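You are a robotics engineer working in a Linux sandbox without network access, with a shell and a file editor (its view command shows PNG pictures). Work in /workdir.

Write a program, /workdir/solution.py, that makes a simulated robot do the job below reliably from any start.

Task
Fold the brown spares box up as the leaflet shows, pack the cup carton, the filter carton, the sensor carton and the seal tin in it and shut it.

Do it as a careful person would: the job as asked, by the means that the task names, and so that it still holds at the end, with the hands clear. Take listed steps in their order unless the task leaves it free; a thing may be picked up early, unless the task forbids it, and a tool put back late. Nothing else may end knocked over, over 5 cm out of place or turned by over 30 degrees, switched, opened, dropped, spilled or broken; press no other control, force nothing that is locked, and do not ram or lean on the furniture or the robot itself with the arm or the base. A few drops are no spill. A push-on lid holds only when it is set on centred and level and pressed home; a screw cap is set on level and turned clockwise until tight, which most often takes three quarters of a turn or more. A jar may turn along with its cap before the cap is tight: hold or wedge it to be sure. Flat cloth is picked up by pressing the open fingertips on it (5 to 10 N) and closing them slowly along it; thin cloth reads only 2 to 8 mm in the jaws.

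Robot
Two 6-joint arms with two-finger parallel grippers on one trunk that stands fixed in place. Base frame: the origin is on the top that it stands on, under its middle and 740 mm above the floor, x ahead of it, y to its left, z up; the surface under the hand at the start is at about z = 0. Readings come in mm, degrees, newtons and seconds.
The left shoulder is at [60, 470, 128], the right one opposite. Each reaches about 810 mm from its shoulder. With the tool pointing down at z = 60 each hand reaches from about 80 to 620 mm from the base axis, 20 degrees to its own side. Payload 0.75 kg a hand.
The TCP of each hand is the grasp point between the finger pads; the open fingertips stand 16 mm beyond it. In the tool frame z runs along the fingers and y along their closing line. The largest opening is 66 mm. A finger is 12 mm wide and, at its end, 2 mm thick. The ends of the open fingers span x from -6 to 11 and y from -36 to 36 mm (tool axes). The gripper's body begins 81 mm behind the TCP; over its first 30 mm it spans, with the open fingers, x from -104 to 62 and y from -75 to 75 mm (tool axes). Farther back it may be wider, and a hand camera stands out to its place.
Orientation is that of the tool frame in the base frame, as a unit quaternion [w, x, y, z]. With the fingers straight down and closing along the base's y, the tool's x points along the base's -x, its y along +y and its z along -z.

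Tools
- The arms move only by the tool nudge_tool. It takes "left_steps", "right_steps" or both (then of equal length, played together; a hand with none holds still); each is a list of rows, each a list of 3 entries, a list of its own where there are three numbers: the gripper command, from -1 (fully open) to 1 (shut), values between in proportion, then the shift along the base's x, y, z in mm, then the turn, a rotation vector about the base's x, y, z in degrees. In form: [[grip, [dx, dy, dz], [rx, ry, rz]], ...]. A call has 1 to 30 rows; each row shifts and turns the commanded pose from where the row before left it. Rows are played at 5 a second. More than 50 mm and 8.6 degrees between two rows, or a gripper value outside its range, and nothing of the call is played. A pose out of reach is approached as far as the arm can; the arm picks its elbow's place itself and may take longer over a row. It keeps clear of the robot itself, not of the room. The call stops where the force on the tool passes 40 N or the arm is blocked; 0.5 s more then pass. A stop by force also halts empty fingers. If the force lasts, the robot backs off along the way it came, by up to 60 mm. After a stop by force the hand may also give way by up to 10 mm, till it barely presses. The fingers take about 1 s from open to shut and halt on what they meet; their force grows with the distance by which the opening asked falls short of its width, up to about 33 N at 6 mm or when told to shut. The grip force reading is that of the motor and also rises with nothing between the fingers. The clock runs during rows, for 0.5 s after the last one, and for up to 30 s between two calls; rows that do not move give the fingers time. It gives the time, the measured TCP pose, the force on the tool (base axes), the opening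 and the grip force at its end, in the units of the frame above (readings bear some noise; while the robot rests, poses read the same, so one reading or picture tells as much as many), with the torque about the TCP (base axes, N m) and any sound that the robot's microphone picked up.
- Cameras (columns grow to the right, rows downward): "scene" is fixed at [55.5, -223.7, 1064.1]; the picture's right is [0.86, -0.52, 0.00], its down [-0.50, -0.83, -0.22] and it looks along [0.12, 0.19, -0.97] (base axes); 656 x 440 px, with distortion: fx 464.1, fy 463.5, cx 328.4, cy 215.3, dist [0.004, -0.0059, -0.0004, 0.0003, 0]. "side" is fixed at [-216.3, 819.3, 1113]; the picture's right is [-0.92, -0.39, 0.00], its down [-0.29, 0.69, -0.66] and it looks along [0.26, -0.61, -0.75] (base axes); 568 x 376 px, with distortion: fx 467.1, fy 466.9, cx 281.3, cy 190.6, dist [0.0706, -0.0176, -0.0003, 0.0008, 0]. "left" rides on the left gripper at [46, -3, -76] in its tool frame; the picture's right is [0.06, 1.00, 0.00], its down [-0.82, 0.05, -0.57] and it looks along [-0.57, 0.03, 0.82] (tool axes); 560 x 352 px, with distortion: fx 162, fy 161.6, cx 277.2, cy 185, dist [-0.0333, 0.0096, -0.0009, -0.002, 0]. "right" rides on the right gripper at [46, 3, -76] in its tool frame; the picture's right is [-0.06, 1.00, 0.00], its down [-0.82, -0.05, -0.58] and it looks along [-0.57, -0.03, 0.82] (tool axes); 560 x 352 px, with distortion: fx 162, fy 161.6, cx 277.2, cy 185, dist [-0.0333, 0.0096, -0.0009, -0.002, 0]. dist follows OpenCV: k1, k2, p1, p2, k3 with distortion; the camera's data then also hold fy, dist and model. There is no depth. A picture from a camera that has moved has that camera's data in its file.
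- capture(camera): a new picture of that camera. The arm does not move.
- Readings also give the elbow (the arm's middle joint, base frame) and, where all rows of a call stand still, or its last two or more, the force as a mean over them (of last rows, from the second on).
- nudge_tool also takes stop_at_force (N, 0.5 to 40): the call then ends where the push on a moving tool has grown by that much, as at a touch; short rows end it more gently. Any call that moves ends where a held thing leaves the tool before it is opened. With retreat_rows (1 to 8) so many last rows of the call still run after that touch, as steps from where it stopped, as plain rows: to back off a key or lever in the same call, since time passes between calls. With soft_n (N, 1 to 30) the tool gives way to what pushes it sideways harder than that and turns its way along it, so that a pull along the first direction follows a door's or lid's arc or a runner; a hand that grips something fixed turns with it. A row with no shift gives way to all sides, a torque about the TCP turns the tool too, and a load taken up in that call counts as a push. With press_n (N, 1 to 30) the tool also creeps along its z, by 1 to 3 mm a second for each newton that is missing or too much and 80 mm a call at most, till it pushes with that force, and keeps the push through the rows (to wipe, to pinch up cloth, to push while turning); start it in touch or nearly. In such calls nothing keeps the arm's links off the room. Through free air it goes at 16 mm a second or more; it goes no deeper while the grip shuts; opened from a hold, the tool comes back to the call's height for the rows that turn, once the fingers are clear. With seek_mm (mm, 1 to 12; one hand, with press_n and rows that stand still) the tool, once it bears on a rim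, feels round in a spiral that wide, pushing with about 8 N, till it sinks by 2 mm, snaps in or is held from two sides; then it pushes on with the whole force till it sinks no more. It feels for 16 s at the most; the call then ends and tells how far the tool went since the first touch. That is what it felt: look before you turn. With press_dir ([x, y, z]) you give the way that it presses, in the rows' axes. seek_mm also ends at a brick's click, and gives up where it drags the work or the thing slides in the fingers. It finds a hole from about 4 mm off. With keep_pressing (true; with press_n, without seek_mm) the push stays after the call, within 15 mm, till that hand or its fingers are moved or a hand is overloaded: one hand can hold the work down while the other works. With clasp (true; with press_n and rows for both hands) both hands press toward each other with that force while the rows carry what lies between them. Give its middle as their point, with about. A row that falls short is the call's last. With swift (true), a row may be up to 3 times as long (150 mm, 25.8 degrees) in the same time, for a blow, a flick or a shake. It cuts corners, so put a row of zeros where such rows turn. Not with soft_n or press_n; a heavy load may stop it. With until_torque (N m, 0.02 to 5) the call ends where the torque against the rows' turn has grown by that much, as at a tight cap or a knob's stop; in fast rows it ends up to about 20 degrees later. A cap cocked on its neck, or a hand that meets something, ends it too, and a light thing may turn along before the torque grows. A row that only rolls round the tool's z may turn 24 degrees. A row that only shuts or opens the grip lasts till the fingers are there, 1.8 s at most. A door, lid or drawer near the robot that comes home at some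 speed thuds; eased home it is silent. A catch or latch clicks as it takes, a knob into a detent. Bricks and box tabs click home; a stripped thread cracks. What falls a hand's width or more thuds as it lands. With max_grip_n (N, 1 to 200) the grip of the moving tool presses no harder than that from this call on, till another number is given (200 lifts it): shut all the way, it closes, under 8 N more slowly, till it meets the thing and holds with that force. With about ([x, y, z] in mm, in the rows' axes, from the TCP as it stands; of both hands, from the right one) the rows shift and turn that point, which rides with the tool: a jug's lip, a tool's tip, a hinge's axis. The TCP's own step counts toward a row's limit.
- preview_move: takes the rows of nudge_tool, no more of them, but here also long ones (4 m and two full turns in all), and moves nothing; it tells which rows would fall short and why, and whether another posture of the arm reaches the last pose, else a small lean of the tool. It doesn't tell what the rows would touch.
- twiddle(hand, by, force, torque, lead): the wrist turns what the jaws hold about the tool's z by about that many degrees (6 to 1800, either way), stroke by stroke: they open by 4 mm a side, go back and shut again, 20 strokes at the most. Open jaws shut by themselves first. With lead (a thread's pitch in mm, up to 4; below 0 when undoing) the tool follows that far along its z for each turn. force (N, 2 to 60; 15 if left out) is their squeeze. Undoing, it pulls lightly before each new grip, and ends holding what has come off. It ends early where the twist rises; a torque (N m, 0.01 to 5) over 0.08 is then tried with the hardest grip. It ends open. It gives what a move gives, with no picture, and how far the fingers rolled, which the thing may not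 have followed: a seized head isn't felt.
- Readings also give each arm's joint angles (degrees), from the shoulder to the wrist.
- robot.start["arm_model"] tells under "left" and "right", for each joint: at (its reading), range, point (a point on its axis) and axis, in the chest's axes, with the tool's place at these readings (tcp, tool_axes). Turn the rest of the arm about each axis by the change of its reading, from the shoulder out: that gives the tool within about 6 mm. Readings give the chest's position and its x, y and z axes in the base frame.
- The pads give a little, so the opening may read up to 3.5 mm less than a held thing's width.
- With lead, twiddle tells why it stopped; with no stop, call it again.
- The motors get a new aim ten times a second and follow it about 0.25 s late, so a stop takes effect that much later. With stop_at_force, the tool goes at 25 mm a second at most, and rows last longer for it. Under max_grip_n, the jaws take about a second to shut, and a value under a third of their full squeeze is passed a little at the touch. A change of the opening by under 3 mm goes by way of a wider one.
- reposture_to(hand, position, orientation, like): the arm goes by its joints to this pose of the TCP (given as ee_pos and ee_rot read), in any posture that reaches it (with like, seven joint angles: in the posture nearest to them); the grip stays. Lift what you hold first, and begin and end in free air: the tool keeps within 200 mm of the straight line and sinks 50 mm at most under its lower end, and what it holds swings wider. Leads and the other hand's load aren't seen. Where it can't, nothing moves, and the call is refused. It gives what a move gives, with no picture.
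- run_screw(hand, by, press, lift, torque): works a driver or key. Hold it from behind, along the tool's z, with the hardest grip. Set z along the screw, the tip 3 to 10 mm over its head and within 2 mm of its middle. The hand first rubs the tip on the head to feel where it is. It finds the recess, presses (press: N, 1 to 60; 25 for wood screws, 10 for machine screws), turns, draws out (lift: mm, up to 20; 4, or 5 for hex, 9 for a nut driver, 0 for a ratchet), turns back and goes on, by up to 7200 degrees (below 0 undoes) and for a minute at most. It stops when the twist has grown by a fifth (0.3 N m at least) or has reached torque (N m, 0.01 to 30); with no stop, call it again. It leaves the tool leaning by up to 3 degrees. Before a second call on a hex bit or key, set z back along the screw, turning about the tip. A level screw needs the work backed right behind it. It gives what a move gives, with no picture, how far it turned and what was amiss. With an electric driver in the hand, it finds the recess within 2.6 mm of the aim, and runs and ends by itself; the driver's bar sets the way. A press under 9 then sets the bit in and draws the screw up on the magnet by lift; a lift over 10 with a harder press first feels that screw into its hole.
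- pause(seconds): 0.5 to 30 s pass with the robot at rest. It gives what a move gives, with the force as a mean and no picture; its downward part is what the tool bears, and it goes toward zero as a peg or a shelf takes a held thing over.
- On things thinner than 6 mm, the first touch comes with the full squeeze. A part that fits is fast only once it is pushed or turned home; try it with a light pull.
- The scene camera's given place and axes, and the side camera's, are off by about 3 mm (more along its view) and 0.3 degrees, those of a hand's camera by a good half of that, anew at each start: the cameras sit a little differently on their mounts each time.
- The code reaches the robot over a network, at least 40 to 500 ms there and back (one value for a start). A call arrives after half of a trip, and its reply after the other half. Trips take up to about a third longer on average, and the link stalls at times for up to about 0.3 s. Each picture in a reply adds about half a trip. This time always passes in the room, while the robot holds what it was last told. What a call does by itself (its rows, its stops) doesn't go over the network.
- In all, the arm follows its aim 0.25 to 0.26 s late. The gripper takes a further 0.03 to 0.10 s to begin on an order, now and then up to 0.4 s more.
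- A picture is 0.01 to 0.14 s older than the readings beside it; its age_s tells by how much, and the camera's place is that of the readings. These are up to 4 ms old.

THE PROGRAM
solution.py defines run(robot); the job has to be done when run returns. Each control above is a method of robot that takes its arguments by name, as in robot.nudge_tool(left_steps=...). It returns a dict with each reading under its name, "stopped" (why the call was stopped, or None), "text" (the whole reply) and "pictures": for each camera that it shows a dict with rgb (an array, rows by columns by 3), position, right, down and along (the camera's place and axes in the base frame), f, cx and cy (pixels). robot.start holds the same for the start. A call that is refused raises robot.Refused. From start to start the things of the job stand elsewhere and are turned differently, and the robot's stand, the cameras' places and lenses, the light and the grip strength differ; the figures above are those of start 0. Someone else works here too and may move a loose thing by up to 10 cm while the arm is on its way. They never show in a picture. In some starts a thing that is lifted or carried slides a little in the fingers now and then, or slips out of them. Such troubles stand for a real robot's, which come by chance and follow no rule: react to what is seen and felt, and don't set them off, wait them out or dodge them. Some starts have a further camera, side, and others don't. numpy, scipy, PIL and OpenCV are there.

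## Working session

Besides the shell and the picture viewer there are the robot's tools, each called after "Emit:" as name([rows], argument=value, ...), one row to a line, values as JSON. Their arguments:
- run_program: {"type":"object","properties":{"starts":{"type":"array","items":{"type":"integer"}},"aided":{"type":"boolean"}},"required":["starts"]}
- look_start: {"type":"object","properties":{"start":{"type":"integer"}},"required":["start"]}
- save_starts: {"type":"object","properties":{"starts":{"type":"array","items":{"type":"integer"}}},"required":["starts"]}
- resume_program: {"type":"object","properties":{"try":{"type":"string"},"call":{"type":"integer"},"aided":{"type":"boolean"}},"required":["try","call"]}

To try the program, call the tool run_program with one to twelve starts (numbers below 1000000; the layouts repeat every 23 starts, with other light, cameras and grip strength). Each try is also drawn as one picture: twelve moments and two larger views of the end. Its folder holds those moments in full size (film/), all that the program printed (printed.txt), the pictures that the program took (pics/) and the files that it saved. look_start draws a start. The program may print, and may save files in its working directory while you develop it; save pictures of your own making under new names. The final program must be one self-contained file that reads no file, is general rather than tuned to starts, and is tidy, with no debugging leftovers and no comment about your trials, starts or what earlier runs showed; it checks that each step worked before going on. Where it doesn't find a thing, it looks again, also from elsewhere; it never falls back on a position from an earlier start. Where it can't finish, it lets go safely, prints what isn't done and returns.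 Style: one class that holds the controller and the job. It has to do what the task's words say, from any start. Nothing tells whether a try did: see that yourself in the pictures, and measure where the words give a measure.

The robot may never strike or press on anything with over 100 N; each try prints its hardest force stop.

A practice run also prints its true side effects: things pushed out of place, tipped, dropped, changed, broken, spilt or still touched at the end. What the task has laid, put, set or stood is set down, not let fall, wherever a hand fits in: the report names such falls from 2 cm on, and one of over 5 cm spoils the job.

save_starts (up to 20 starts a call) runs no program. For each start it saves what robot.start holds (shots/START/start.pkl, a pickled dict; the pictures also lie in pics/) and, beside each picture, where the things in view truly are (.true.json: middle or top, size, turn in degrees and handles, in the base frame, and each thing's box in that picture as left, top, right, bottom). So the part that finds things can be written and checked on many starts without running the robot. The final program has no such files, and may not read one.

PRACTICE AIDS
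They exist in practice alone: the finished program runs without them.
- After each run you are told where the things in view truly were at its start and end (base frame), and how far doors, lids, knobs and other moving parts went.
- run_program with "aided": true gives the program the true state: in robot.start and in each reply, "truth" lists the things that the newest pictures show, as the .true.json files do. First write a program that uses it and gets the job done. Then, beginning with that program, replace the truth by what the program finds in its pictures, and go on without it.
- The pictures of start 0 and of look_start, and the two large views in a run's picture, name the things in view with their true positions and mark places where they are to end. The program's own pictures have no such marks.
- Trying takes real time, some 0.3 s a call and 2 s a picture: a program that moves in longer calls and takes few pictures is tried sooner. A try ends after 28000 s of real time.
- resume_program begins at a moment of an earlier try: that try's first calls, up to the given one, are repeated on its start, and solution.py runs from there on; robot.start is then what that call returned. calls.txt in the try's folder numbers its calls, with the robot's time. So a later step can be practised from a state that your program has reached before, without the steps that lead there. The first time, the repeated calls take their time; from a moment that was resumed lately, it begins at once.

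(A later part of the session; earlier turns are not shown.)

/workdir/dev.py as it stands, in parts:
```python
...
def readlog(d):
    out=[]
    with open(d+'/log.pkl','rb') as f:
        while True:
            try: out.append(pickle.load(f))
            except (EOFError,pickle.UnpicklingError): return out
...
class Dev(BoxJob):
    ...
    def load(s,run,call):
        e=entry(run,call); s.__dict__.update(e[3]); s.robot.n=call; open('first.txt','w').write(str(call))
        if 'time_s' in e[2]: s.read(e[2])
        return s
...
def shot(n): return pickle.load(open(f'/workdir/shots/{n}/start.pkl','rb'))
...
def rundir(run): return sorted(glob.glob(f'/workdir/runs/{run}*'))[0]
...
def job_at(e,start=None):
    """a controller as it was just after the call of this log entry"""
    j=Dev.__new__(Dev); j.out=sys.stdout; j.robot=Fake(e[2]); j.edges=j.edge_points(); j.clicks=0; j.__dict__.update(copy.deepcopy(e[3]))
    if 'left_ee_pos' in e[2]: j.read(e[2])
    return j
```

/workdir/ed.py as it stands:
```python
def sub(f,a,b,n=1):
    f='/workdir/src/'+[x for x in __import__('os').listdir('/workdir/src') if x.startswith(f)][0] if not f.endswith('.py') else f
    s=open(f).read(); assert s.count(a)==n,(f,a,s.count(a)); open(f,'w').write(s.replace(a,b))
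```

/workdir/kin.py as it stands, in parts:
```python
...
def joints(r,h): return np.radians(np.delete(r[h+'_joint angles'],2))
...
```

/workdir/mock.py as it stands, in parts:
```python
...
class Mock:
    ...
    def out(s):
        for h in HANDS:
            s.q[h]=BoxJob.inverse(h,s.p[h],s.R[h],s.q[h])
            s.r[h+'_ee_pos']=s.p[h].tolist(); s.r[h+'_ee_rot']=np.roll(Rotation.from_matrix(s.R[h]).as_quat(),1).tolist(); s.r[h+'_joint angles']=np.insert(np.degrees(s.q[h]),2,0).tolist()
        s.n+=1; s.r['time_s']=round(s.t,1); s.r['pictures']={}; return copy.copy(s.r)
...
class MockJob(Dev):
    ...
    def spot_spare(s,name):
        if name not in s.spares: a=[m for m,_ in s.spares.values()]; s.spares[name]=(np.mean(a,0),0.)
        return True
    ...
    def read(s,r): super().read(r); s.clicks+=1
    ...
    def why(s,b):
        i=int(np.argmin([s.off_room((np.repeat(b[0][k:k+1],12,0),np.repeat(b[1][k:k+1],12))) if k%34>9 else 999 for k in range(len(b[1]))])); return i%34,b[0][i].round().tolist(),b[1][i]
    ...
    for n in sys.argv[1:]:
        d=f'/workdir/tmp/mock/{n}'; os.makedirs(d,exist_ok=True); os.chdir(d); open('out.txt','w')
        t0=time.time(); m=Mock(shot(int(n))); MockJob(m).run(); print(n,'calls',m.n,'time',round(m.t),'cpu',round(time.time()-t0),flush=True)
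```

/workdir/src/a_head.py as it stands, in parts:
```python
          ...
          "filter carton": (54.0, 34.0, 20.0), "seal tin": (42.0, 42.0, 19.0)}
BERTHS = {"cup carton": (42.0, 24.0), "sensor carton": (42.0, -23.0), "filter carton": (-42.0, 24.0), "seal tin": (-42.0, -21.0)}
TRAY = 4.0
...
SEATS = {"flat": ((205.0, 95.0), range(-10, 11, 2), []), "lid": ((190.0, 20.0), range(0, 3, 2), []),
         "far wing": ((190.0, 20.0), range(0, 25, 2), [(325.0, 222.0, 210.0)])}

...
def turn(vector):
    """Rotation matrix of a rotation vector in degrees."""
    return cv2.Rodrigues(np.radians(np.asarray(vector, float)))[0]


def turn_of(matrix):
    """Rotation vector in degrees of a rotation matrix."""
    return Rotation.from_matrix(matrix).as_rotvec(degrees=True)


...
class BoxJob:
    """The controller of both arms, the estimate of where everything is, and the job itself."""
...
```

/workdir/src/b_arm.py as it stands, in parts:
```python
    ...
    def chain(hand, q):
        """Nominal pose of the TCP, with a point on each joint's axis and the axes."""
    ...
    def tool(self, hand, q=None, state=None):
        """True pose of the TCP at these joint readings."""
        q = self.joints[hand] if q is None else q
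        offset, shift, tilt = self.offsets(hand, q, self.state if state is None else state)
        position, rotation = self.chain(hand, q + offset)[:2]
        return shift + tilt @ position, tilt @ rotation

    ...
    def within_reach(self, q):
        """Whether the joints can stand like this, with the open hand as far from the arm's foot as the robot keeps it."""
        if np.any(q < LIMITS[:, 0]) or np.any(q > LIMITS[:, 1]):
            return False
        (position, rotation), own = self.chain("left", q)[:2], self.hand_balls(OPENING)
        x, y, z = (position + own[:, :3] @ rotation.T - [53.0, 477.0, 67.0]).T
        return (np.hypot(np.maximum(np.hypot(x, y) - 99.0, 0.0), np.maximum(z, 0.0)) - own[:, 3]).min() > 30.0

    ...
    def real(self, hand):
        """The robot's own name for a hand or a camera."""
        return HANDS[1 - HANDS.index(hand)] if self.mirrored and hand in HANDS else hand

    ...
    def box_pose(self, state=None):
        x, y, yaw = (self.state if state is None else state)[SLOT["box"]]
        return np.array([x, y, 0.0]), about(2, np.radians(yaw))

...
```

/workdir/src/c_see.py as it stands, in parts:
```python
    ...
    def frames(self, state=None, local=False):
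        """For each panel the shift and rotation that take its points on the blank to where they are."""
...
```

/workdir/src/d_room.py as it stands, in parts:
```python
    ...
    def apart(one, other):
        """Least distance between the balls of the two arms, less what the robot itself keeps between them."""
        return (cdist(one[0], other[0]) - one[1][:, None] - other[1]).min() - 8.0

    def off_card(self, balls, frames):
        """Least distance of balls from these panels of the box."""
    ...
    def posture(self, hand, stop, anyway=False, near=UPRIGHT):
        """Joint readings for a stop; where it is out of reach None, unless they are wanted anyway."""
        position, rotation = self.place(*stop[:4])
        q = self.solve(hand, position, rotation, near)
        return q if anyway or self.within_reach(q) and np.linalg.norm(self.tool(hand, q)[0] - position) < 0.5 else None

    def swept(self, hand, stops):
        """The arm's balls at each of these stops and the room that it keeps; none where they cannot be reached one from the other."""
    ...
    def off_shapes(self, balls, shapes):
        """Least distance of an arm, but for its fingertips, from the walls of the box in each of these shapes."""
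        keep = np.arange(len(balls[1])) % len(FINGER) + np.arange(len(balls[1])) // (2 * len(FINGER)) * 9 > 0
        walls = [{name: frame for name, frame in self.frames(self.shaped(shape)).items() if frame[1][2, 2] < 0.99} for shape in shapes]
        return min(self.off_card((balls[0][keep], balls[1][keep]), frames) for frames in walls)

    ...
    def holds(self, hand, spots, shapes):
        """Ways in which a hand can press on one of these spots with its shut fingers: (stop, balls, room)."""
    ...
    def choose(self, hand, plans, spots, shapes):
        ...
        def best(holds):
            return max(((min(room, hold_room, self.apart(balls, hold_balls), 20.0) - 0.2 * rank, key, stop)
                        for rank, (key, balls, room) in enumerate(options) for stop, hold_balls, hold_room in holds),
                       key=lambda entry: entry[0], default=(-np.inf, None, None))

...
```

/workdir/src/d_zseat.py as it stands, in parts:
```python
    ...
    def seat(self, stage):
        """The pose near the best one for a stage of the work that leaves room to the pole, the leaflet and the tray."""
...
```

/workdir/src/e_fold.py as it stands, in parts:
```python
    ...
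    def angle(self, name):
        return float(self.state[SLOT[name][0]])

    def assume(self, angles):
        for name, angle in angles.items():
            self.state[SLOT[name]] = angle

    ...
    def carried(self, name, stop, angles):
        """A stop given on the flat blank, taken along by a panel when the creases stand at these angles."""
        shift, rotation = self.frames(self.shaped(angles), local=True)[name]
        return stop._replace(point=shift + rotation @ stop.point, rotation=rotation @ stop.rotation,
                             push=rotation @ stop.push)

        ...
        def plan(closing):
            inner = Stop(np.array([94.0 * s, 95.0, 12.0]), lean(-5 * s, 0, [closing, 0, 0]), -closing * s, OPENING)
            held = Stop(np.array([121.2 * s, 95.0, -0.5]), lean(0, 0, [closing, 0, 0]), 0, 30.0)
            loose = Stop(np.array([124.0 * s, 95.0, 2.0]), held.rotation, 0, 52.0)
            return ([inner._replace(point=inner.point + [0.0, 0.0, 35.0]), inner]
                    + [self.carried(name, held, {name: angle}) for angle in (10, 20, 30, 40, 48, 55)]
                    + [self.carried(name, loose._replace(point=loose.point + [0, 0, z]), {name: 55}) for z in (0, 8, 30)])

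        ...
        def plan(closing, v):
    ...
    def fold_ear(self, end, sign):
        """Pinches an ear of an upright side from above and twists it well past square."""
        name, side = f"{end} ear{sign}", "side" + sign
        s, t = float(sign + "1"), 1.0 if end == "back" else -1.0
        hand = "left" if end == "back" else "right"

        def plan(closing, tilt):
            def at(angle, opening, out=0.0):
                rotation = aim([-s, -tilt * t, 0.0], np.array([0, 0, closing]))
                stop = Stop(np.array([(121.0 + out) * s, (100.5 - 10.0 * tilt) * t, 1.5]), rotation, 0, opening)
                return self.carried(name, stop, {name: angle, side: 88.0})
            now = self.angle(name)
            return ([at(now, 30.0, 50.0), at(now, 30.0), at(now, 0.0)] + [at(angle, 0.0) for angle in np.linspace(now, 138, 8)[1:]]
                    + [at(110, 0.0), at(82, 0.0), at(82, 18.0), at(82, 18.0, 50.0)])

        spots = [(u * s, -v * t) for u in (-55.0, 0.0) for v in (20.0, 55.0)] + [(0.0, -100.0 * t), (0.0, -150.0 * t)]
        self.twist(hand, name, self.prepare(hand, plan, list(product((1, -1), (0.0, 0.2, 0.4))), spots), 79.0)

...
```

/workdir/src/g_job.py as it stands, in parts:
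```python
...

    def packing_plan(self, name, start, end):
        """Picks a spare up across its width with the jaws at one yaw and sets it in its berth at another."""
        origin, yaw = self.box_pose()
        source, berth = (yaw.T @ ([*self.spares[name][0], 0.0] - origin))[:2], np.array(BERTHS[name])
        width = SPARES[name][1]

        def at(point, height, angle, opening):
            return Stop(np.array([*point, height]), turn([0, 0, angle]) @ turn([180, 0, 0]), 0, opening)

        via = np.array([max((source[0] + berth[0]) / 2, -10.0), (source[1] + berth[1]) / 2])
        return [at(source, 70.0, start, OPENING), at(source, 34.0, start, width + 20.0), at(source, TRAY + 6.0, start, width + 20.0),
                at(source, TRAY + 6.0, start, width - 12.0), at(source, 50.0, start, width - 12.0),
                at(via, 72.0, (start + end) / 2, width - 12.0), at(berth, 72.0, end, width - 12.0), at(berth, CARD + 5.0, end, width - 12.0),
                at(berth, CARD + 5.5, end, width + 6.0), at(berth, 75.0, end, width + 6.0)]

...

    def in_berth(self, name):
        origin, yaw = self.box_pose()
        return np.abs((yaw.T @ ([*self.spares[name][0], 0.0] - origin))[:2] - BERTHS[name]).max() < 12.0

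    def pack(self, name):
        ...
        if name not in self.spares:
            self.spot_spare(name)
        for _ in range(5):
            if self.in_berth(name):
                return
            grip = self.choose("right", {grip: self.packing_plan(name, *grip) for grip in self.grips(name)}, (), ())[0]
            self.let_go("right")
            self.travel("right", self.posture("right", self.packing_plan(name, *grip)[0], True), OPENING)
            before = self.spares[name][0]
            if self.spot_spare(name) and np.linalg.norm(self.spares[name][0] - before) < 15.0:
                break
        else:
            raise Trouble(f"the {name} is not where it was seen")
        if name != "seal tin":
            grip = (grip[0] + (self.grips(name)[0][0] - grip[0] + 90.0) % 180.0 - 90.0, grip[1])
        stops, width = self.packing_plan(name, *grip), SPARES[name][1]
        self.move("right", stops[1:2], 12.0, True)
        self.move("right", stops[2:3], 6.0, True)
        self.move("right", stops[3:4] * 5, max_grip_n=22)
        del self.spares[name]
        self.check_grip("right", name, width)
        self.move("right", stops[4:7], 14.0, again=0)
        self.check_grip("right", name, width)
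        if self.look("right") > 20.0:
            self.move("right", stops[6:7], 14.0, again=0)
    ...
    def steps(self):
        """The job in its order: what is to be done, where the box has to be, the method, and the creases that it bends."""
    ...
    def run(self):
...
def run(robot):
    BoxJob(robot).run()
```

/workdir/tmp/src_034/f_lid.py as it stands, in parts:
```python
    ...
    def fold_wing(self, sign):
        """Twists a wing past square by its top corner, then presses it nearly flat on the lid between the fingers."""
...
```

```bash
cd /workdir; cat > tmp/d3.py <<'E'
import sys; sys.path.insert(0,'/workdir')
from mock import *
class Got(Exception): pass
class J(MockJob):
    def log(s,*a): pass
    def prepare(s,hand,plan,options=((1,),(-1,)),spots=(),shapes=({},)): s.got=(plan,options); raise Got
os.chdir('/workdir/tmp')
for n in (0,1,4):
    j=J(Mock(shot(n))); j.__dict__.update(pickle.load(open(f'mock/{n}/ck_12.pkl','rb'))[1])
    print(n,'seat',j.seat('far wing'),'leaflet',j.leaflet[0],turn_of(j.leaflet[1]@turn([-60,0,0]))[2].round(),'back',j.angle('back'),j.angle('lid'))
    try: j.fold_wing('+')
    except Got: plan,options=j.got
    for x,y in ((190,20),(170,20),(190,-20),(190,60)):
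        line=f' {x},{y}: '
        for yaw in (-24,-12,0,12,24,36):
            j.assume({'box':[x,y,yaw]})
            r={o:j.swept('left',plan(*o))[1] for o in product((1,-1),(20,28,36))}
            line+=f"{yaw}:["+' '.join('x' if not np.isfinite(v) else str(round(min(v,99))) for v in r.values())+'] '
        print(line)
E
python3 tmp/d3.py
```

```text
0 seat [185.  20.   6.] leaflet [391.  73.   0.] -88.0 back 44.0 14.0
 190,20: -24:[x x x -32 -32 x] -12:[x x x -17 -32 -32] 0:[x x x 14 -7 -32] 12:[x x x 55 34 10] 24:[x x x 99 85 63] 36:[x x x 75 63 55] 
 170,20: -24:[x x x -22 -32 x] -12:[x x x 1 -23 -32] 0:[x x x 31 10 -14] 12:[x x x 72 51 27] 24:[x x x 90 73 60] 36:[x x x 63 49 39] 
 190,-20: -24:[x x x -32 x x] -12:[x x x -16 -32 -32] 0:[x x x 15 -6 -31] 12:[x x x 56 35 11] 24:[x x x 75 63 55] 36:[x x x 49 41 39] 
 190,60: -24:[x x x -32 -32 x] -12:[x x x -18 -32 -32] 0:[x x x 13 -9 -32] 12:[x x x 60 37 16] 24:[x x x 99 89 69] 36:[x x x 99 92 81] 
1 seat [185.  35.  10.] leaflet [380.5  49.    0. ] -73.0 back 44.0 14.0
 190,20: -24:[x x x -32 -32 x] -12:[x x x -32 -32 -34] 0:[x x x -32 -32 -32] 12:[x x x -5 -24 -32] 24:[x x x 52 32 12] 36:[x x x 75 63 54] 
 170,20: -24:[x x x -32 -32 x] -12:[x x x -32 -32 -32] 0:[x x x -17 -32 -32] 12:[x x x 12 -7 -27] 24:[x x x 69 48 28] 36:[x x x 63 49 39] 
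 190,-20: -24:[x x x -32 x x] -12:[x x x -32 -32 -32] 0:[x x x -24 -32 -32] 12:[x x x 5 -17 -32] 24:[x x x 45 24 4] 36:[x x x 49 41 39] 
 190,60: -24:[x x x -32 -34 x] -12:[x x x -32 -32 -40] 0:[x x x -32 -32 -32] 12:[x x x 12 -4 -19] 24:[x x x 54 31 10] 36:[x x x 99 87 65] 
4 seat [190.  25.   2.] leaflet [372.  36.   0.] -92.0 back 44.0 14.0
 190,20: -24:[x x x -32 -32 x] -12:[x x x -26 -32 -32] 0:[x x x 8 -13 -32] 12:[x x x 57 35 13] 24:[x x x 99 86 65] 36:[x x x 75 63 55] 
 170,20: -24:[x x x -32 -32 x] -12:[x x x -9 -32 -32] 0:[x x x 25 5 -20] 12:[x x x 73 51 30] 24:[x x x 90 73 60] 36:[x x x 63 49 39] 
 190,-20: -24:[x x x -32 x x] -12:[x x x -27 -32 -32] 0:[x x x 7 -14 -32] 12:[x x x 50 29 7] 24:[x x x 75 63 55] 36:[x x x 49 41 39] 
 190,60: -24:[x x x -32 -32 x] -12:[x x x -25 -32 -32] 0:[x x x 16 -7 -28] 12:[x x x 69 47 28] 24:[x x x 99 97 74] 36:[x x x 99 92 81] 
```

```bash
cd /workdir; python3 - <<'E'
from dev import *
for n in range(23):
    s=shot(n); import json
    T=json.load(open(glob.glob(f'shots/{n}/pics/*scene.true.json')[0])); T=T if isinstance(T,list) else T.get('things',T)
    T={t['name']:t for t in T}
    m=-1 if n in (2,5,7,15,19) else 1
    if n==0: print(T['spares tray'],T['cup carton'])
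    print(n,[int(np.hypot(T[k]['centre'][0]-60,m*T[k]['centre'][1]+470)) for k in SPARES if k in T],[int(np.hypot(*T[k]['centre'][:2])) for k in SPARES if k in T],end='; ')
E
grep -B3 "TROUBLE fold_ear" tmp/mock/12/out.txt | cut -c1-150;  grep -B3 "TROUBLE pack" tmp/mock/16/out.txt | cut -c1-150
```

```text
[114] choose right 20.0 (1, 0.0) [  0. 100.]
[127] STEP fold_ear front - t 305 box [200. 100.   2.]
[127] choose right -3.0 (-1, 0.2) [55. 20.]
[133] TROUBLE fold_ear no clear way for the right arm self.twist(hand, name, self.prepare(hand, plan, list(product((1, -1), (0.0, 0.2,
[259] CARD right {'wing+': (2, [-40, 75, -75])} [('pack', 30), ('move', 4)]
[262] STEP pack sensor carton t 711 box [190.  20.   0.]
[263] choose right -4.0 (np.float64(202.0), 180.0) None
[263] TROUBLE pack no clear way for the right arm self.travel("right", self.posture("right", self.packing_plan(name, *grip)[0], TrTraceback (most recent call last):
  File "<stdin>", line 7, in <module>
KeyError: 'spares tray'
```

```bash
cd /workdir; cat > tmp/d4.py <<'E'
import sys; sys.path.insert(0,'/workdir')
from mock import *
class Got(Exception): pass
class J(MockJob):
    def log(s,*a): pass
    def prepare(s,hand,plan,options=((1,),(-1,)),spots=(),shapes=({},)): s.got=(plan,options,spots); raise Got
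os.chdir('/workdir/tmp')
j=J(Mock(shot(12))); j.__dict__.update(pickle.load(open(f'mock/12/ck_7.pkl','rb'))[1])
try: j.fold_ear('front','-')
except Got: plan,options,spots=j.got
for pose in ((205,95,0),(205,95,-8),(205,95,8),(205,70,0),(205,120,0)):
    j.assume({'box':pose}); H=j.holds('left',spots,[{}]); print(pose)
    for o in list(options)+[(1,.6),(-1,.6)]:
        w,r=j.swept('right',plan(*o)); q=UPRIGHT; Q=[]
        for st in plan(*o): q=j.posture('right',st,True,q); Q.append(np.degrees(q))
        if not w: print('  ',o,'x',np.min(Q,0).round(),np.max(Q,0).round()) if pose==(205,95,0) else 0; continue
        b=tuple(map(np.concatenate,zip(*w))); best=max(H,key=lambda h:min(h[2],j.apart(b,h[1])))
        print('  ',o,round(r),'card',round(j.off_card(w[0],j.frames())),'apart',round(min(best[2],j.apart(b,best[1]))),best[0].point[:2],'q6',np.array(Q)[[0,9],5].round())
E
python3 tmp/d4.py; python3 - <<'E'
from dev import *
for n in range(23):
    d=pickle.load(open(f'tmp/mock/{n}/ck_2.pkl','rb'))[1]['spares']
    print(n,sorted(int(np.hypot(m[0]-60,m[1]+470)) for m,_ in d.values())[0],min(int(np.hypot(*m)) for m,_ in d.values()),end='; ')
E
```

```text
(205, 95, 0)
   (1, 0.0) x [  81.   24.   66.   -2.   65. -324.] [  86.   40.   88.   -2.   78. -175.]
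   (1, 0.2) x [  77.   17.   50.   -4.   49. -327.] [  86.   48.   99.   10.   91. -174.]
   (1, 0.4) x [  72.   12.   29.   -6.   33. -327.] [  87.   60.  109.   23.  109. -171.]
   (-1, 0.0) -13 card 31 apart 69 [  0. 150.] q6 [   4. -144.]
   (-1, 0.2) -1 card 31 apart 69 [  0. 150.] q6 [   5. -147.]
   (-1, 0.4) -3 card 30 apart 69 [  0. 150.] q6 [   7. -147.]
   (1, 0.6) x [  69.    8.   11. -164. -124. -169.] [ 87.  71. 117.  -9.  28. -47.]
   (-1, 0.6) x [  70.    9.   11.  -12.   20. -144.] [ 87.  70. 115.  36. 124.  14.]
(205, 95, -8)
   (-1, 0.0) -17 card 31 apart 72 [  0. 150.] q6 [  14. -135.]
   (-1, 0.2) -22 card 31 apart 72 [  0. 150.] q6 [  17. -139.]
   (-1, 0.4) -17 card 30 apart 72 [  0. 150.] q6 [  22. -139.]
(205, 95, 8)
   (-1, 0.0) -7 card 31 apart 68 [  0. 150.] q6 [  -6. -153.]
   (-1, 0.2) 13 card 31 apart 68 [  0. 150.] q6 [  -7. -156.]
   (-1, 0.4) 20 card 30 apart 68 [  0. 150.] q6 [  -9. -156.]
(205, 70, 0)
   (-1, 0.0) -17 card 31 apart 68 [  0. 150.] q6 [   4. -144.]
   (-1, 0.2) 1 card 31 apart 68 [  0. 150.] q6 [   5. -148.]
   (-1, 0.4) 9 card 30 apart 68 [  0. 150.] q6 [   7. -149.]
   (-1, 0.6) 18 card 29 apart 67 [  0. 150.] q6 [  11. -148.]
(205, 120, 0)
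   (-1, 0.0) -5 card 31 apart 70 [  0. 150.] q6 [   4. -144.]
   (-1, 0.2) -7 card 31 apart 70 [  0. 150.] q6 [   5. -146.]
0 156 256; 1 176 209; 2 163 331; 3 187 248; 4 140 382; 5 169 294; 6 144 252; 7 155 240; 8 225 256; 9 217 281; 10 244 283; 11 162 215; 12 182 308; 13 222 251; 14 202 206; 15 264 251; 16 196 293; 17 216 287; 18 211 262; 19 170 229; 20 216 270; 21 229 271; 22 223 243; 
```

```bash
cd /workdir; python3 - <<'E'
from ed import sub
sub('e_','''        def plan(closing, tilt):
            def at(angle, opening, out=0.0):
                rotation = aim([-s, -tilt * t, 0.0], np.array([0, 0, closing]))
                stop = Stop(np.array([(121.0 + out) * s, (100.5 - 10.0 * tilt) * t, 1.5]), rotation, 0, opening)
                return self.carried(name, stop, {name: angle, side: 88.0})
            now = self.angle(name)
            return ([at(now, 30.0, 50.0), at(now, 30.0), at(now, 0.0)] + [at(angle, 0.0) for angle in np.linspace(now, 138, 8)[1:]]
''','''        def plan(ahead, closing, tilt):
            def at(angle, opening, out=0.0):
                rotation = aim([-s, -tilt * t, 0.0], np.array([0, 0, closing]))
                stop = Stop(np.array([(121.0 + out) * s, (100.5 - 10.0 * tilt) * t, 1.5]), rotation, 0, opening)
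                return self.carried(name, stop, {name: angle, side: 88.0})
            now = self.angle(name)
            return ([at(now, 30.0 + ahead / 3, out)._replace(rotation=at(now + ahead, 0.0).rotation) for out in (50.0, 0.0)]
                    + [at(angle, 0.0) for angle in np.linspace(now + ahead, 138, 8)]
''')
sub('e_','list(product((1, -1), (0.0, 0.2, 0.4))), spots), 79.0)','list(product((0.0, 24.0, 36.0), (1, -1), (0.0, 0.2))), spots), 79.0)')
sub('a_','''range(0, 25, 2), [(325.0, 222.0, 210.0)])''','''range(0, 29, 2), [(355.0, 190.0, 200.0)])''')
s=open('src/g_job.py').read()
a=s.index('    def packing_plan'); b=s.index('    def in_berth')
s=s[:a]+'''    def packing_plan(self, name, side, start, end, tilt):
        """Picks a spare up across its length or width (side 0, 1) with the jaws at one yaw and sets it in its berth at another."""
        origin, yaw = self.box_pose()
        source, berth = (yaw.T @ ([*self.spares[name][0], 0.0] - origin))[:2], np.array(BERTHS[name])
        width, deep = SPARES[name][side], 6.0 + 0.04 * abs(tilt)

        def at(point, height, angle, opening, back=0.0):
            rotation = turn([0, 0, angle]) @ turn([0, tilt, 0]) @ turn([180, 0, 0])
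            ahead = 4.0 * np.tan(np.radians(tilt)) * turn([0, 0, angle])[:, 0]
            return Stop(np.array([*point, height]) - ahead - back * rotation[:, 2], rotation, 0, min(opening, OPENING))

        via = np.array([max((source[0] + berth[0]) / 2, -10.0), (source[1] + berth[1]) / 2])
        return [at(source, TRAY + deep, start, OPENING, 60.0), at(source, TRAY + deep, start, width + 20.0, 24.0),
                at(source, TRAY + deep, start, width + 20.0), at(source, TRAY + deep, start, width - 12.0),
                at(source, 44.0, start, width - 12.0), at(via, 72.0, (start + end) / 2, width - 12.0), at(berth, 72.0, end, width - 12.0),
                at(berth, CARD + deep - 1.0, end, width - 12.0), at(berth, CARD + deep - 0.5, end, width + 6.0), at(berth, 75.0, end, width + 6.0)]

    def grips(self, name):
        """The ways, as packing_plan takes them, in which a spare can be taken and set down clear of the walls."""
        yaw = (self.spares[name][1] - self.state[SLOT["box"]][2] + 90.0) % 180.0 - 90.0
        if name == "seal tin":
            yaws = [(1, start, end) for end in (-90, 90, -270, 270, 0, -180, 180) for start in range(-180, 180, 45)]
        else:
            yaws = [(side, yaw + start + 90 - 90 * side, end + 90 - 90 * side) for side in (1, 0) for start in (0, -180) for end in (0, -180, 180, -360)]
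        grips = [(*option, tilt) for tilt in (0, 15, -15, 30, -30) for option in yaws if abs(option[1] - option[2]) <= 180]

        def clear(grip):
            swept = self.swept("right", self.packing_plan(name, *grip)[8:9])[0]
            return swept and self.off_shapes(swept[0], [{}]) > 3.0

        return list(filter(clear, grips))

'''+s[b:]
open('src/g_job.py','w').write(s)
sub('g_','''            before = self.spares[name][0]
            if self.spot_spare(name) and np.linalg.norm(self.spares[name][0] - before) < 15.0:
''','''            before = self.spares[name]
            if self.spot_spare(name) and np.linalg.norm(self.spares[name][0] - before[0]) < 15.0:
''')
sub('g_','''            grip = (grip[0] + (self.grips(name)[0][0] - grip[0] + 90.0) % 180.0 - 90.0, grip[1])
        stops, width = self.packing_plan(name, *grip), SPARES[name][1]
''','''            grip = (grip[0], grip[1] + (self.spares[name][1] - before[1] + 90.0) % 180.0 - 90.0, *grip[2:])
        stops, width = self.packing_plan(name, *grip), SPARES[name][grip[0]]
''')
sub('d_room','min(room, hold_room, self.apart(balls, hold_balls), 20.0) - 0.2 * rank','min(room, hold_room, self.apart(balls, hold_balls), 20.0) - 4.0 * rank / len(options)')
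E
cat > tmp/mres.py <<'E'
"""python3 tmp/mres.py FIRST LAST N... : mock from a checkpoint"""
import sys; sys.path.insert(0,'/workdir')
from mock import *
a,b=int(sys.argv[1]),int(sys.argv[2])
for n in sys.argv[3:]:
    os.chdir(f'/workdir/tmp/mock/{n}'); open('out.txt','w'); m=Mock(shot(int(n))); j=MockJob(m); j.__dict__.update(pickle.load(open(f'ck_{a}.pkl','rb'))[1])
    for h in HANDS: m.q[h[:0]+j.real(h)]=j.joints[h].copy(); p,R=j.chain(j.real(h),j.joints[h])[:2]; m.p[j.real(h)]=p; m.R[j.real(h)]=R; j.order[h]=j.joints[h].copy()
    j.first,j.last_step=a,b; j.begin=lambda:None; j.run()
    print(n,' | '.join(' '.join(l.split()[1:]).replace('np.float64','').replace('choose ','').replace('None','').replace('.0','')[:70] for l in open('out.txt') if 'choose' in l or 'TROUBLE' in l or 'CRASH' in l)[:330],flush=True)
E
time (python3 tmp/mres.py 7 8 12 13 0 & python3 tmp/mres.py 14 18 0 4 6 7 ; wait)
```

```text
12 right 16 (36, 1, 0.2) [ 0. 100.]
0 right -0 (1, (-101), 0, -15)  | right -inf   | TROUBLE pack the right hand has no room for its work grip = self.choos | right 17 (1, (-109), -180, -15)  | right -inf   | TROUBLE pack the right hand has no room for its work grip = self.choos
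13 right 13 (36, 1, 0.2) [ 0. 100.]
4 right 20 (1, (-81), 0, 0)  | right -inf   | TROUBLE pack the right hand has no room for its work grip = self.choos | right 19 (1, (-90), -180, 0)  | right -inf   | TROUBLE pack the right hand has no room for its work grip = self.choos
0 right 17 (36, 1, 0.2) [ 0. 100.]
6 right 17 (1, (-152), 0, -15)  | right -inf   | TROUBLE pack the right hand has no room for its work grip = self.choos | right -inf   | TROUBLE pack the right hand has no room for its work grip = self.choos | right -inf   | TROUBLE pack the right hand has no room for its work grip = self.choos
7 right -inf   | TROUBLE pack the left hand has no room for its work grip = self.choose | right -inf   | TROUBLE pack the left hand has no room for its work grip = self.choose | right 18 (1, (35), 0, 15)  | right -inf   | TROUBLE pack the left hand has no room for its work grip = self.choose
real	0m11.024s
user	0m18.731s
sys	0m0.096s
```

```bash
cd /workdir; sed -i 's/self.off_shapes(swept\[0\], \[{}\]) > 3.0/self.off_shapes(swept[0], [{}]) > -4.0/' src/g_job.py; time (python3 tmp/mres.py 14 18 1 2 3 5 11 12 14 & python3 tmp/mres.py 14 18 0 4 6 7 16 19 ; wait)
```

```text
0 right 17 (1, (-101), 0, -30)  | right 20 (0, (165), 90, -15)  | right 18 (0, (161), 270, 15)  | right 20 (1, -180, -90, 0) 
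1 right 17 (1, (0), 0, 30)  | right 20 (0, (-92), -90, 0)  | right 10 (0, (-94), -270, -15)  | right 20 (1, -180, -90, 0) 
2 right 20 (1, (71), 180, 0)  | right -inf   | TROUBLE pack the left hand has no room for its work grip = self.choose | right 20 (1, (70), 180, 0)  | right 20 (1, -135, -90, 0) 
4 right 20 (1, (-81), 0, 0)  | right 18 (0, (0), -90, 15)  | right 20 (1, (-90), -180, 0)  | right 20 (1, -180, -90, -15) 
6 right 18 (1, (28), 0, 15)  | right 19 (0, (-90), -90, 0)  | right -inf   | TROUBLE pack the right hand has no room for its work grip = self.choos | right 18 (1, 45, -90, 15) 
3 right 17 (1, (-212), -180, 30)  | right 20 (0, (-129), -90, 0)  | right 18 (1, (-223), -180, 15)  | right 20 (1, -180, -90, 0) 
7 right -12 (0, (111), 270, 15)  | TROUBLE pack the left hand has no room for its work grip = self.choose | right 17 (0, (-62), -90, -15)  | right 19 (1, (35), 0, 15)  | right 20 (1, -180, -90, 0) 
5 right 20 (1, (-90), 0, 0)  | right 18 (0, (4), -90, 15)  | right 20 (1, (-86), -180, 0)  | right 19 (1, -135, -90, 0) 
16 right 19 (1, (28), 0, 15)  | right 18 (0, (-68), -90, 15)  | right 20 (1, (-159), -180, 0)  | right 20 (1, -180, -90, 0) 
11 right 16 (1, (-60), 0, -30)  | right 19 (0, (28), -90, 15)  | right 18 (0, (26), -90, 15)  | right 20 (1, -180, -90, 0) 
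19 right 18 (1, (-139), 0, -15)  | right 19 (0, (139), 90, 15)  | right 20 (1, (-126), -180, 0)  | right 20 (1, -180, -90, 0) 
12 right 17 (1, (-244), -180, 30)  | right 20 (0, (17), -90, 0)  | right 18 (1, (-257), -180, 15)  | right 20 (1, -180, -90, 0) 
14 right 20 (1, (13), 0, 0)  | right 20 (0, (97), 90, 0)  | right 17 (1, (8), 0, 30)  | right 20 (1, -180, -90, 0) 
real	0m31.052s
user	0m56.763s
sys	0m0.189s
```

```bash
cd /workdir; sed -i 's/self.off_shapes(swept\[0\], \[{}\]) > -4.0/self.off_shapes(swept[0], [{}]) > -7.0/; s/for tilt in (0, 15, -15, 30, -30) for/for tilt in (0, 15, -15, 28, -28, 38, -38) for/' src/g_job.py; sed -i 's/"sensor carton": (42.0, -23.0)/"sensor carton": (42.0, -22.0)/; s/"cup carton": (42.0, 24.0)/"cup carton": (42.0, 25.0)/' src/a_head.py; time (python3 tmp/mres.py 14 18 2 7 1 & python3 tmp/mres.py 14 18 4 6 0 ; wait)
```

```text
4 right 20 (1, (-81), 0, 0)  | right 18 (1, (-270), -180, 15)  | right 20 (1, (-90), -180, 0)  | right 20 (1, -180, -90, -15) 
2 right 20 (1, (71), 180, 0)  | right 17 (0, (-14), -90, 28)  | right 20 (1, (70), 180, 0)  | right 20 (1, -135, -90, 0) 
7 right -12 (0, (111), 270, 15)  | TROUBLE pack the left hand has no room for its work grip = self.choose | right 19 (1, (28), 0, 15)  | right 19 (1, (35), 0, 15)  | right 20 (1, -180, -90, 0) 
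6 right 19 (1, (28), 0, 15)  | right 20 (1, (0), 0, 0)  | right 8 (0, (107), 270, 28)  | right 18 (1, 45, -90, 15) 
0 right 17 (1, (-101), 0, -28)  | right 18 (1, (-105), 0, -15)  | right 19 (0, (161), 270, 15)  | right 20 (1, -180, -90, 0) 
1 right 17 (0, (-90), -270, -15)  | right 20 (1, (-2), 0, 0)  | right 10 (0, (-94), -270, -15)  | right 20 (1, -180, -90, 0) 
real	0m15.497s
user	0m30.603s
sys	0m0.112s
```

```bash
cd /workdir; cat > tmp/d5.py <<'E'
import sys; sys.path.insert(0,'/workdir')
from mock import *
os.chdir('/workdir/tmp')
j=MockJob(Mock(shot(7))); j.__dict__.update(pickle.load(open(f'mock/7/ck_14.pkl','rb'))[1]); name='cup carton'; print(j.spares[name])
yaw=(j.spares[name][1]+90)%180-90
for side,start,tilt in product((1,0),(0,-180),(15,-15,28,-28,38,-38)):
    st=yaw+start+90-90*side; P=j.packing_plan(name,side,st,0,tilt)[:5]
    R=[j.swept('right',[p]) for p in P]; q=np.degrees(j.posture('right',P[2],True))
    if q[1]>-25: print(side,round(st),tilt,[round(r[1]) if r[0] else 'x' for r in R],q.round(),j.why(R[2][0][0])[0] if R[2][0] else '')
E
python3 tmp/d5.py
```

```text
(array([  53., -315.]), np.int64(21))
1 21 15 [-39, 'x', 'x', 'x', 'x'] [  77.  -18.  153.   15.   55. -134.] 
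1 21 -15 ['x', 'x', 'x', 'x', 'x'] [115. -24. 158. -20.  49. -73.] 
1 21 28 [20, 'x', 'x', 'x', 'x'] [  66.   -9.  149.   22.   62. -149.] 
1 21 -28 ['x', 'x', 'x', 'x', 'x'] [131. -18. 158. -33.  54. -47.] 
1 21 38 [37, 'x', 'x', 'x', 'x'] [  61.   -1.  145.   25.   68. -157.] 
1 21 -38 ['x', 'x', 'x', 'x', 'x'] [141.  -9. 157. -38.  60. -32.] 
1 -159 15 ['x', 'x', 'x', 'x', 'x'] [112. -25. 158. -20.  49. 105.] 
1 -159 -15 [-32, 'x', 'x', 'x', 'x'] [ 75. -17. 152.  15.  54.  44.] 
1 -159 28 ['x', 'x', 'x', 'x', 'x'] [129. -19. 158. -33.  55. 131.] 
1 -159 -28 [27, 'x', 'x', 'x', 'x'] [ 65.  -7. 148.  22.  62.  30.] 
1 -159 38 ['x', 'x', 'x', 'x', 'x'] [139. -11. 158. -39.  60. 146.] 
1 -159 -38 [71, 'x', 'x', 'x', 'x'] [ 60.   1. 145.  25.  68.  23.] 
0 111 15 [-10, 5, 9, 9, -9] [ 97. -12. 148.  -4.  59. 169.] 30
0 111 28 ['x', 'x', 'x', 'x', 'x'] [100.  -2. 141.  -6.  69. 172.] 
0 111 38 ['x', 'x', 'x', 'x', 'x'] [101.   6. 135.  -6.  76. 174.] 
0 -69 -15 [-2, 13, 28, 28, -1] [ 98. -11. 147.  -4.  59. -11.] 30
0 -69 -28 [65, 64, 40, 40, 55] [100.  -0. 140.  -6.  68.  -8.] 20
0 -69 -38 [77, 47, 24, 24, 49] [101.   8. 134.  -6.  75.  -6.] 19
```

```bash
cd /workdir; sed -i 's/if abs(option\[1\] - option\[2\]) <= 180\]/if abs(option[1] - option[2]) <= 250]/' src/g_job.py; python3 - <<'E'
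from ed import sub
sub('a_','''SPARES = {"cup carton": (56.0, 38.0, 22.0), "sensor carton": (52.0, 32.0, 20.0),
          "filter carton": (54.0, 34.0, 20.0), "seal tin"''','''SPARES = {"cup carton": (56.0, 38.0, 22.0), "filter carton": (54.0, 34.0, 20.0),
          "sensor carton": (52.0, 32.0, 20.0), "seal tin"''')
E
time (python3 tmp/mres.py 14 18 7 1 & python3 tmp/mres.py 14 18 6 4; wait)
```

```text
7 right -5 (0, (-69), -270, -15)  | TROUBLE pack the left hand has no room for its work grip = self.choose | right 19 (1, (35), 0, 15)  | right 19 (1, (28), 0, 15)  | right 20 (1, -180, -90, 0) 
6 right 19 (1, (28), 0, 15)  | right 6 (0, (107), 270, 28)  | right 20 (1, (-180), 0, 0)  | right 18 (1, 45, -90, 15) 
4 right 20 (1, (-81), 0, 0)  | right 20 (1, (-90), -180, 0)  | right 18 (1, (-270), -180, 15)  | right 20 (1, -180, -90, -15) 
1 right 17 (0, (-90), -270, -15)  | right 10 (0, (-94), -270, -15)  | right 20 (1, (-2), 0, 0)  | right 20 (1, -180, -90, 0) 
real	0m11.481s
user	0m21.844s
sys	0m0.076s
```

```bash
cd /workdir; python3 - <<'E'
from ed import sub
sub('g_','''        grips = [(*option, tilt) for tilt in (0, 15, -15, 28, -28, 38, -38) for option in yaws if abs(option[1] - option[2]) <= 250]
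''','''        grips = [(side, start, end + skew, tilt) for skew, tilt in [(0, 0), *product((0, -12, 12), (15, -15, 28, -28, 38, -38))]
                 for side, start, end in yaws if abs(end - start) <= 250]
''')
sub('d_room','- 4.0 * rank / len(options)','- 2.0 * np.log1p(rank)')
E
time (python3 tmp/mres.py 14 18 7 1 & python3 tmp/mres.py 14 18 6 4; wait)
```

```text
6 right 16 (1, (28), 0, 15)  | right 17 (0, (-73), -258, -28)  | right 18 (1, (-180), 0, 0)  | right 13 (1, 45, -90, 15) 
7 right 6 (0, (-69), -282, -28)  | right 16 (1, (35), 0, 15)  | right 16 (1, (28), 0, 15)  | right 20 (1, -180, -90, 0) 
4 right 20 (1, (-81), 0, 0)  | right 19 (1, (-90), -180, 0)  | right 16 (1, (-270), -180, 15)  | right 20 (1, -180, -90, -15) 
1 right 14 (0, (-90), -270, -15)  | right 17 (0, (-94), -258, -15)  | right 20 (1, (-2), 0, 0)  | right 20 (1, -180, -90, 0) 
real	0m19.683s
user	0m36.704s
sys	0m0.076s
```

```bash
cd /workdir; grep -A12 "STEP 18" runs/034_start10/out.txt | cut -c1-170; python3 show.py 034_start10 500 516 | cut -c1-200; python3 - <<'E'
from dev import *
L=readlog(rundir('034_start10'))
for c in range(500,520):
    if L[c][2].get('stopped'): print(c,len(L[c][1].get('left_steps',[])),L[c][2]['stopped'][:100],L[c][2]['left_contact_force'],L[c][2]['left_torque']); j=job_at(L[c]); print(np.degrees(j.joints['left']),j.state[SLOT['box']],(j.box_pose()[1].T@j.tool('left')[1]).round(2)); break
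E
```

```text
[495] STEP 18 shut t 1046 box [186.1   5.6  -2.4]
[496] choose right 20.0 (-1, 8) None
[499]   look r [-1.8  2.2 -1.3] moved 2 cpu 0.2 dbox [ 5.5 -3.8  0.1] front 93/90 rim 52/80 inner 113/99 be+ 68/86
[500] choose left 20.0 (-1, 0) None
[504]   look l [ 0.5 -0.   0. ] moved 1 cpu 0.2 dbox [ 6.  -3.7  0.3] front 94/90 rim 52/80 inner 113/99
[505] STOP stopped in row 3 (left hand): the force on the tool passed its limit at 43 N (the readings are from after the  [('shut', 21), ('move', 4)]
[505] TROUBLE stopped in row 3 (left hand): the force on the tool passed its limit at 43 N (the readings are from after the stop); the commanded pose is now the measured 
[513]   look moved 1 cpu 1.3 dbox [ 6.2 -3.   0.3] rim 46/80 back 24/29 lid 25/20 flap 56/61 be+ 67/86
[516] choose right 20.0 (1, 0) None
[520]   look r [0.2 0.3 1.5] moved 1 cpu 0.2 dbox [ 5.7 -3.5  0.2] front 96/90 rim 45/80 inner 115/99 flap 56/61 be+ 67/86 be- 78/82
[521] choose left 20.0 (-1, 0) None
[522] STOP stopped in row 25 (left hand): the force on the tool passed its limit at 40 N (the readings are from after the [('shut', 20), ('prepare', 9), ('travel', 34)]
[522] TROUBLE stopped in row 25 (left hand): the force on the tool passed its limit at 40 N (the readings are from after the stop); the commanded pose is now the measured
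500 shut19 r [4.2 -78.9 23.5] err[4 -3 -5] F[-4 -11 2] w49.9 box[181 8 -2 0] front=90 rim=80 inner=99 back=29 flap=61 s+=91 be+=86 s-=89 be-=82
501 shut20.prepare9.travel34 l [-2.2 246.4 42.9] err[-2 24 15] F[2 1 5] w56.1 box[181 8 -2 0] lid=20 w+=97 w-=99
502 shut20.prepare9.travel34 l [-8.5 229.6 23.] err[-8 7 -5] F[1 14 21] w55.1 box[181 8 -2 0]
505 shut21 l [-8. 225.9 23.] err[-8 180 -35] F[-4 -2 4] w55.4 box[181 8 -2 0] STOP
506 back_off6.release3 l [-8.1 224.6 25.6] err[0 -1 3] F[6 -3 17] w62.0 box[181 8 -2 0]
507 back_off6.release4 l [-16.7 272.8 49.1] err[-9 3 -7] F[3 -3 -8] w66.0 box[181 8 -2 0]
508 back_off6.release3 r [5.8 -78.4 18.] err[2 -2 -6] F[-1 -6 5] w66.2 box[181 8 -2 0]
509 back_off6.release4 r [9.3 -115.3 61.6] err[0 -3 -4] F[4 11 -5] w66.2 box[181 8 -2 0]
510 back_off7.park3.withdraw2.travel34 r [215.6 -347.9 280.3] err[2 0 -2] F[0 1 -8] w66.2 box[181 8 -2 0]
511 back_off7.park3.withdraw2.travel34 l [196. 357.5 268.1] err[1 0 -13] F[-11 6 -9] w66.0 box[181 8 -2 0]
516 shut17.withdraw2.travel34 l [94.8 195.9 273.7] err[5 2 -8] F[-4 5 -5] w66.0 box[181 8 -2 0]
505 30 stopped in row 3 (left hand): the force on the tool passed its limit at 43 N (the readings are from  [-4.5, -2.1, 4.3] [0.23, -0.01, 0.16]
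[ 25.2  -4.8 161.9  97.6  48.7 -60.1] [187.    4.3  -1.7] [[-1.  -0.   0. ]
 [-0.   0.6 -0.8]
 [ 0.  -0.8 -0.6]]
```

```bash
cd /workdir; python3 - <<'E'
from ed import sub
sub('f_','''        lever = np.interp(lid, [30.0, 66.0], [38.0, 58.0])
''','''        lever = max(np.interp(lid, [30.0, 66.0], [38.0, 58.0]), (60.0 - 48.0 * np.sin(np.radians(back))) / np.sin(np.radians(np.clip(back + lid, 30.0, 90.0))))
''')
E
cat > tmp/d6.py <<'E'
import sys; sys.path.insert(0,'/workdir')
from mock import *
class J(MockJob):
    def log(s,*a): pass
    def prepare(s,hand,plan,options=((1,),(-1,)),spots=(),shapes=({},)):
        r={o:s.swept(hand,plan(*o))[1] for o in options}; o=max(r,key=r.get); s.rooms.append(r[o]); return plan(*o)
    def move(s,*a,**k): pass
    move_both=withdraw=release=wait=move
os.chdir('/workdir/tmp')
j=J(Mock(shot(2))); CK={k:pickle.load(open(f'mock/2/ck_{k}.pkl','rb'))[1] for k in (9,10,11,12,13,18)}
S=list(BoxJob.steps(j)); out={}
for k,shape in ((9,{}),(10,dict(back=26,lid=12)),(11,dict(back=36,lid=14)),(12,dict(back=36,lid=14)),(13,dict(back=34,lid=14)),(18,dict(back=25,lid=17))):
    print(S[k][2].__name__,S[k][3])
    for y in (-20,0,20,40):
        line=f' y{y:3d} '
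        for x in (170,190,210):
            line+=f'| '
            for yaw in (-10,-5,0,5,10,15):
                j.__dict__.update(copy.deepcopy(CK[k])); j.spares={}; j.assume({**shape,'box':[x,y,yaw]}); j.rooms=[]
                S[k][2](*S[k][3]); m=min(j.rooms); line+=('  x' if not np.isfinite(m) else f'{min(99,round(m)):3d}')+' '
        print(line)
E
time python3 tmp/d6.py
```

```text
raise_back ()
 y-20 |  69  69  69  69   x   x |  69  69  69  69  69   x |   x  69  69  69  69   x 
 y  0 |  69  69  69  69   x   x |  69  69  69  69  69   x |  69  69  69  69  69   x 
 y 20 |  69  69  69  69   x   x |  69  69  69  69   x   x |  69  69  69  69  69   x 
 y 40 |  69  69  69   x   x   x |  69  69  69  69   x   x |  69  69  69  69  69   x 
square_back ()
 y-20 |  32  32  32   x   x   x |  32  32  32  29   x   x |  32  32  32  32  29  28 
 y  0 |  32  32   x   x   x   x |  32  32  32   x   x   x |  32  32  32  32   x   x 
 y 20 |  32  32   x   x   x   x |  32  32  32   x   x   x |  32  32  32   x   x   x 
 y 40 |  32  32   x   x   x   x |  32  32   x   x   x   x |  32  32  32   x   x   x 
fold_wing ('-',)
 y-20 |   x  43  28  13   0 -12 |   x   x  29  12  -5 -21 |   x   x  34  16  -1 -19 
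 y  0 |   x   x  36  20   5 -13 |   x   x  45  32  15  -1 |   x   x  21  35  18   0 
 y 20 |   x   x   x  18   4 -14 |   x   x   x  35  21   3 |   x   x   x  45  37  19 
 y 40 |   x   x   x  17   2 -16 |   x   x   x  34  20   2 |   x   x   x   x  37  19 
fold_wing ('+',)
 y-20 |  45  45  45  45  45  45 |  45  45  45  45  45  45 |  45  45  45  45  45  45 
 y  0 |  45  45  45  45  45  45 |  45  45  45  45  45  45 |  45  45  45  45  45  45 
 y 20 |  45  45  45  45  45  45 |  45  45  45  45  45  45 |  45  45  45  45  45  45 
 y 40 |  45  45  45  45  45  45 |  45  45  45  45  45  45 |  45  45  45  45  45  45 
fold_flap ()
 y-20 |  70  65  61  57  54  80 |  89  85  81  77  71  44 |  93  93  93  93  85  54 
 y  0 |  75  70  35  26  58  91 |  93  89  51  39  77  80 |  93  93  93  56  93  69 
 y 20 |  83   x  49  38  91  91 |  93  93   x  52  42  91 |  93  93   x  67  58  86 
 y 40 |  93   x   x  91  91  91 |  93   x   x   x  91  91 |  93  93   x   x  70  91 
shut ()
 y-20 |  12  27  32  30   x   x |  25  32  32  30  30  28 |  32  32  32  32  30  28 
 y  0 |  25  32  32   x   x   x |  32  32  32   x   x   x |  32  32  32  32   x   x 
 y 20 |  32  32   x   x   x   x |  32  32  32   x   x   x |  32  32  32   x   x   x 
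 y 40 |  32  32   x   x   x   x |  32  32   x   x   x   x |  32  32  32   x   x   x 
real	0m32.363s
user	0m32.317s
sys	0m0.020s
```

```bash
cd /workdir; cat > tmp/d7.py <<'E'
import sys; sys.path.insert(0,'/workdir')
from mock import *
def reasons(s,hand,plan):
    q=UPRIGHT; out=[]
    for i,st in enumerate(plan):
        q=s.posture(hand,st,True,q); bad=np.flatnonzero((q<LIMITS[:,0])|(q>LIMITS[:,1]))
        if len(bad): out.append(f'{i}:q{bad[0]+1}={np.degrees(q[bad[0]]):.0f}')
        elif not s.within_reach(q): out.append(f'{i}:foot')
    return ' '.join(out[:2]+out[2:][-1:]) or str(round(s.swept(hand,plan)[1]))
class J(MockJob):
    def log(s,*a): pass
    def prepare(s,hand,plan,options=((1,),(-1,)),spots=(),shapes=({},)):
        if hand=='left': print('  ',plan.__name__,'; '.join(f'{o} {reasons(s,hand,plan(*o))}' for o in options))
        return plan(*options[0])
    def move(s,*a,**k): pass
    move_both=withdraw=release=wait=move
if __name__=='__main__':
  os.chdir('/workdir/tmp')
  j=J(Mock(shot(2))); CK={k:pickle.load(open(f'mock/2/ck_{k}.pkl','rb'))[1] for k in (9,10,11,12,13,18)}
  S=list(BoxJob.steps(j)); out={}
  for k,shape,pose in ((10,dict(back=26,lid=12),(190,20,7)),(11,dict(back=36,lid=14),(190,20,-3)),(11,dict(back=36,lid=14),(190,0,-7)),(11,dict(back=36,lid=14),(190,0,12)),(13,dict(back=34,lid=14),(190,20,0))):
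    print(S[k][2].__name__,pose); j.__dict__.update(copy.deepcopy(CK[k])); j.spares={}; j.assume({**shape,'box':pose}); S[k][2](*S[k][3])
E
python3 tmp/d7.py
```

```text
square_back (190, 20, 7)
   back_plan (-1, 0) 0:foot 6:q5=14; (1, 0) 0:q3=174 6:q5=13; (-1, 8) 0:foot; (1, 8) 0:foot 6:q6=172; (-1, 16) 0:foot; (1, 16) 0:foot 6:q6=180
fold_wing (190, 20, -3)
   twisting (1, 28) 62; (1, 36) 39; (1, 45) 16; (-1, 28) 9:q6=171; (-1, 36) 0:q6=170 1:q6=173 9:q6=171; (-1, 45) 0:q6=178 1:q6=181 9:q6=171
   pressing (1, 33) 0:q2=-51 1:foot 12:foot; (1, 42) 0:q3=176 12:foot; (-1, 33) 0:q2=-53 1:q5=-35 12:q5=-50; (-1, 42) 0:q3=176 1:q5=-58 12:q5=-68
fold_wing (190, 0, -7)
   twisting (1, 28) 71; (1, 36) 51; (1, 45) 29; (-1, 28) 10; (-1, 36) 8; (-1, 45) 0:q6=174 1:q6=178 3:q6=172
   pressing (1, 33) 0:q2=-50 12:foot; (1, 42) 0:q3=178 12:foot; (-1, 33) 0:q2=-51 1:q5=-30 12:q5=-27; (-1, 42) 0:q3=177 1:q5=-53 12:q5=-54
fold_wing (190, 0, 12)
   twisting (1, 28) 9; (1, 36) -12; (1, 45) -33; (-1, 28) 0:q6=175 1:q6=177 13:q6=192; (-1, 36) 0:q6=178 1:q6=180 13:q6=190; (-1, 45) 0:q6=-180 1:q6=-178 13:q6=-171
   pressing (1, 33) 15; (1, 42) -6; (-1, 33) 4:q6=171 5:q6=172 11:q6=170; (-1, 42) 0:q5=-77 1:q5=-70 12:q5=-77
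fold_flap (190, 20, 0)
   plan (1, 40) 0:q2=-51; (1, 25) 0:q2=-56; (1, -25) 0:q6=176 1:q6=175 13:q6=236; (1, -40) 0:q6=175 1:q6=173 13:q6=234; (-1, 40) 0:q2=-52; (-1, 25) 0:q2=-55; (-1, -25) 9:q5=126; (-1, -40) 8:q5=123 9:q5=129
```

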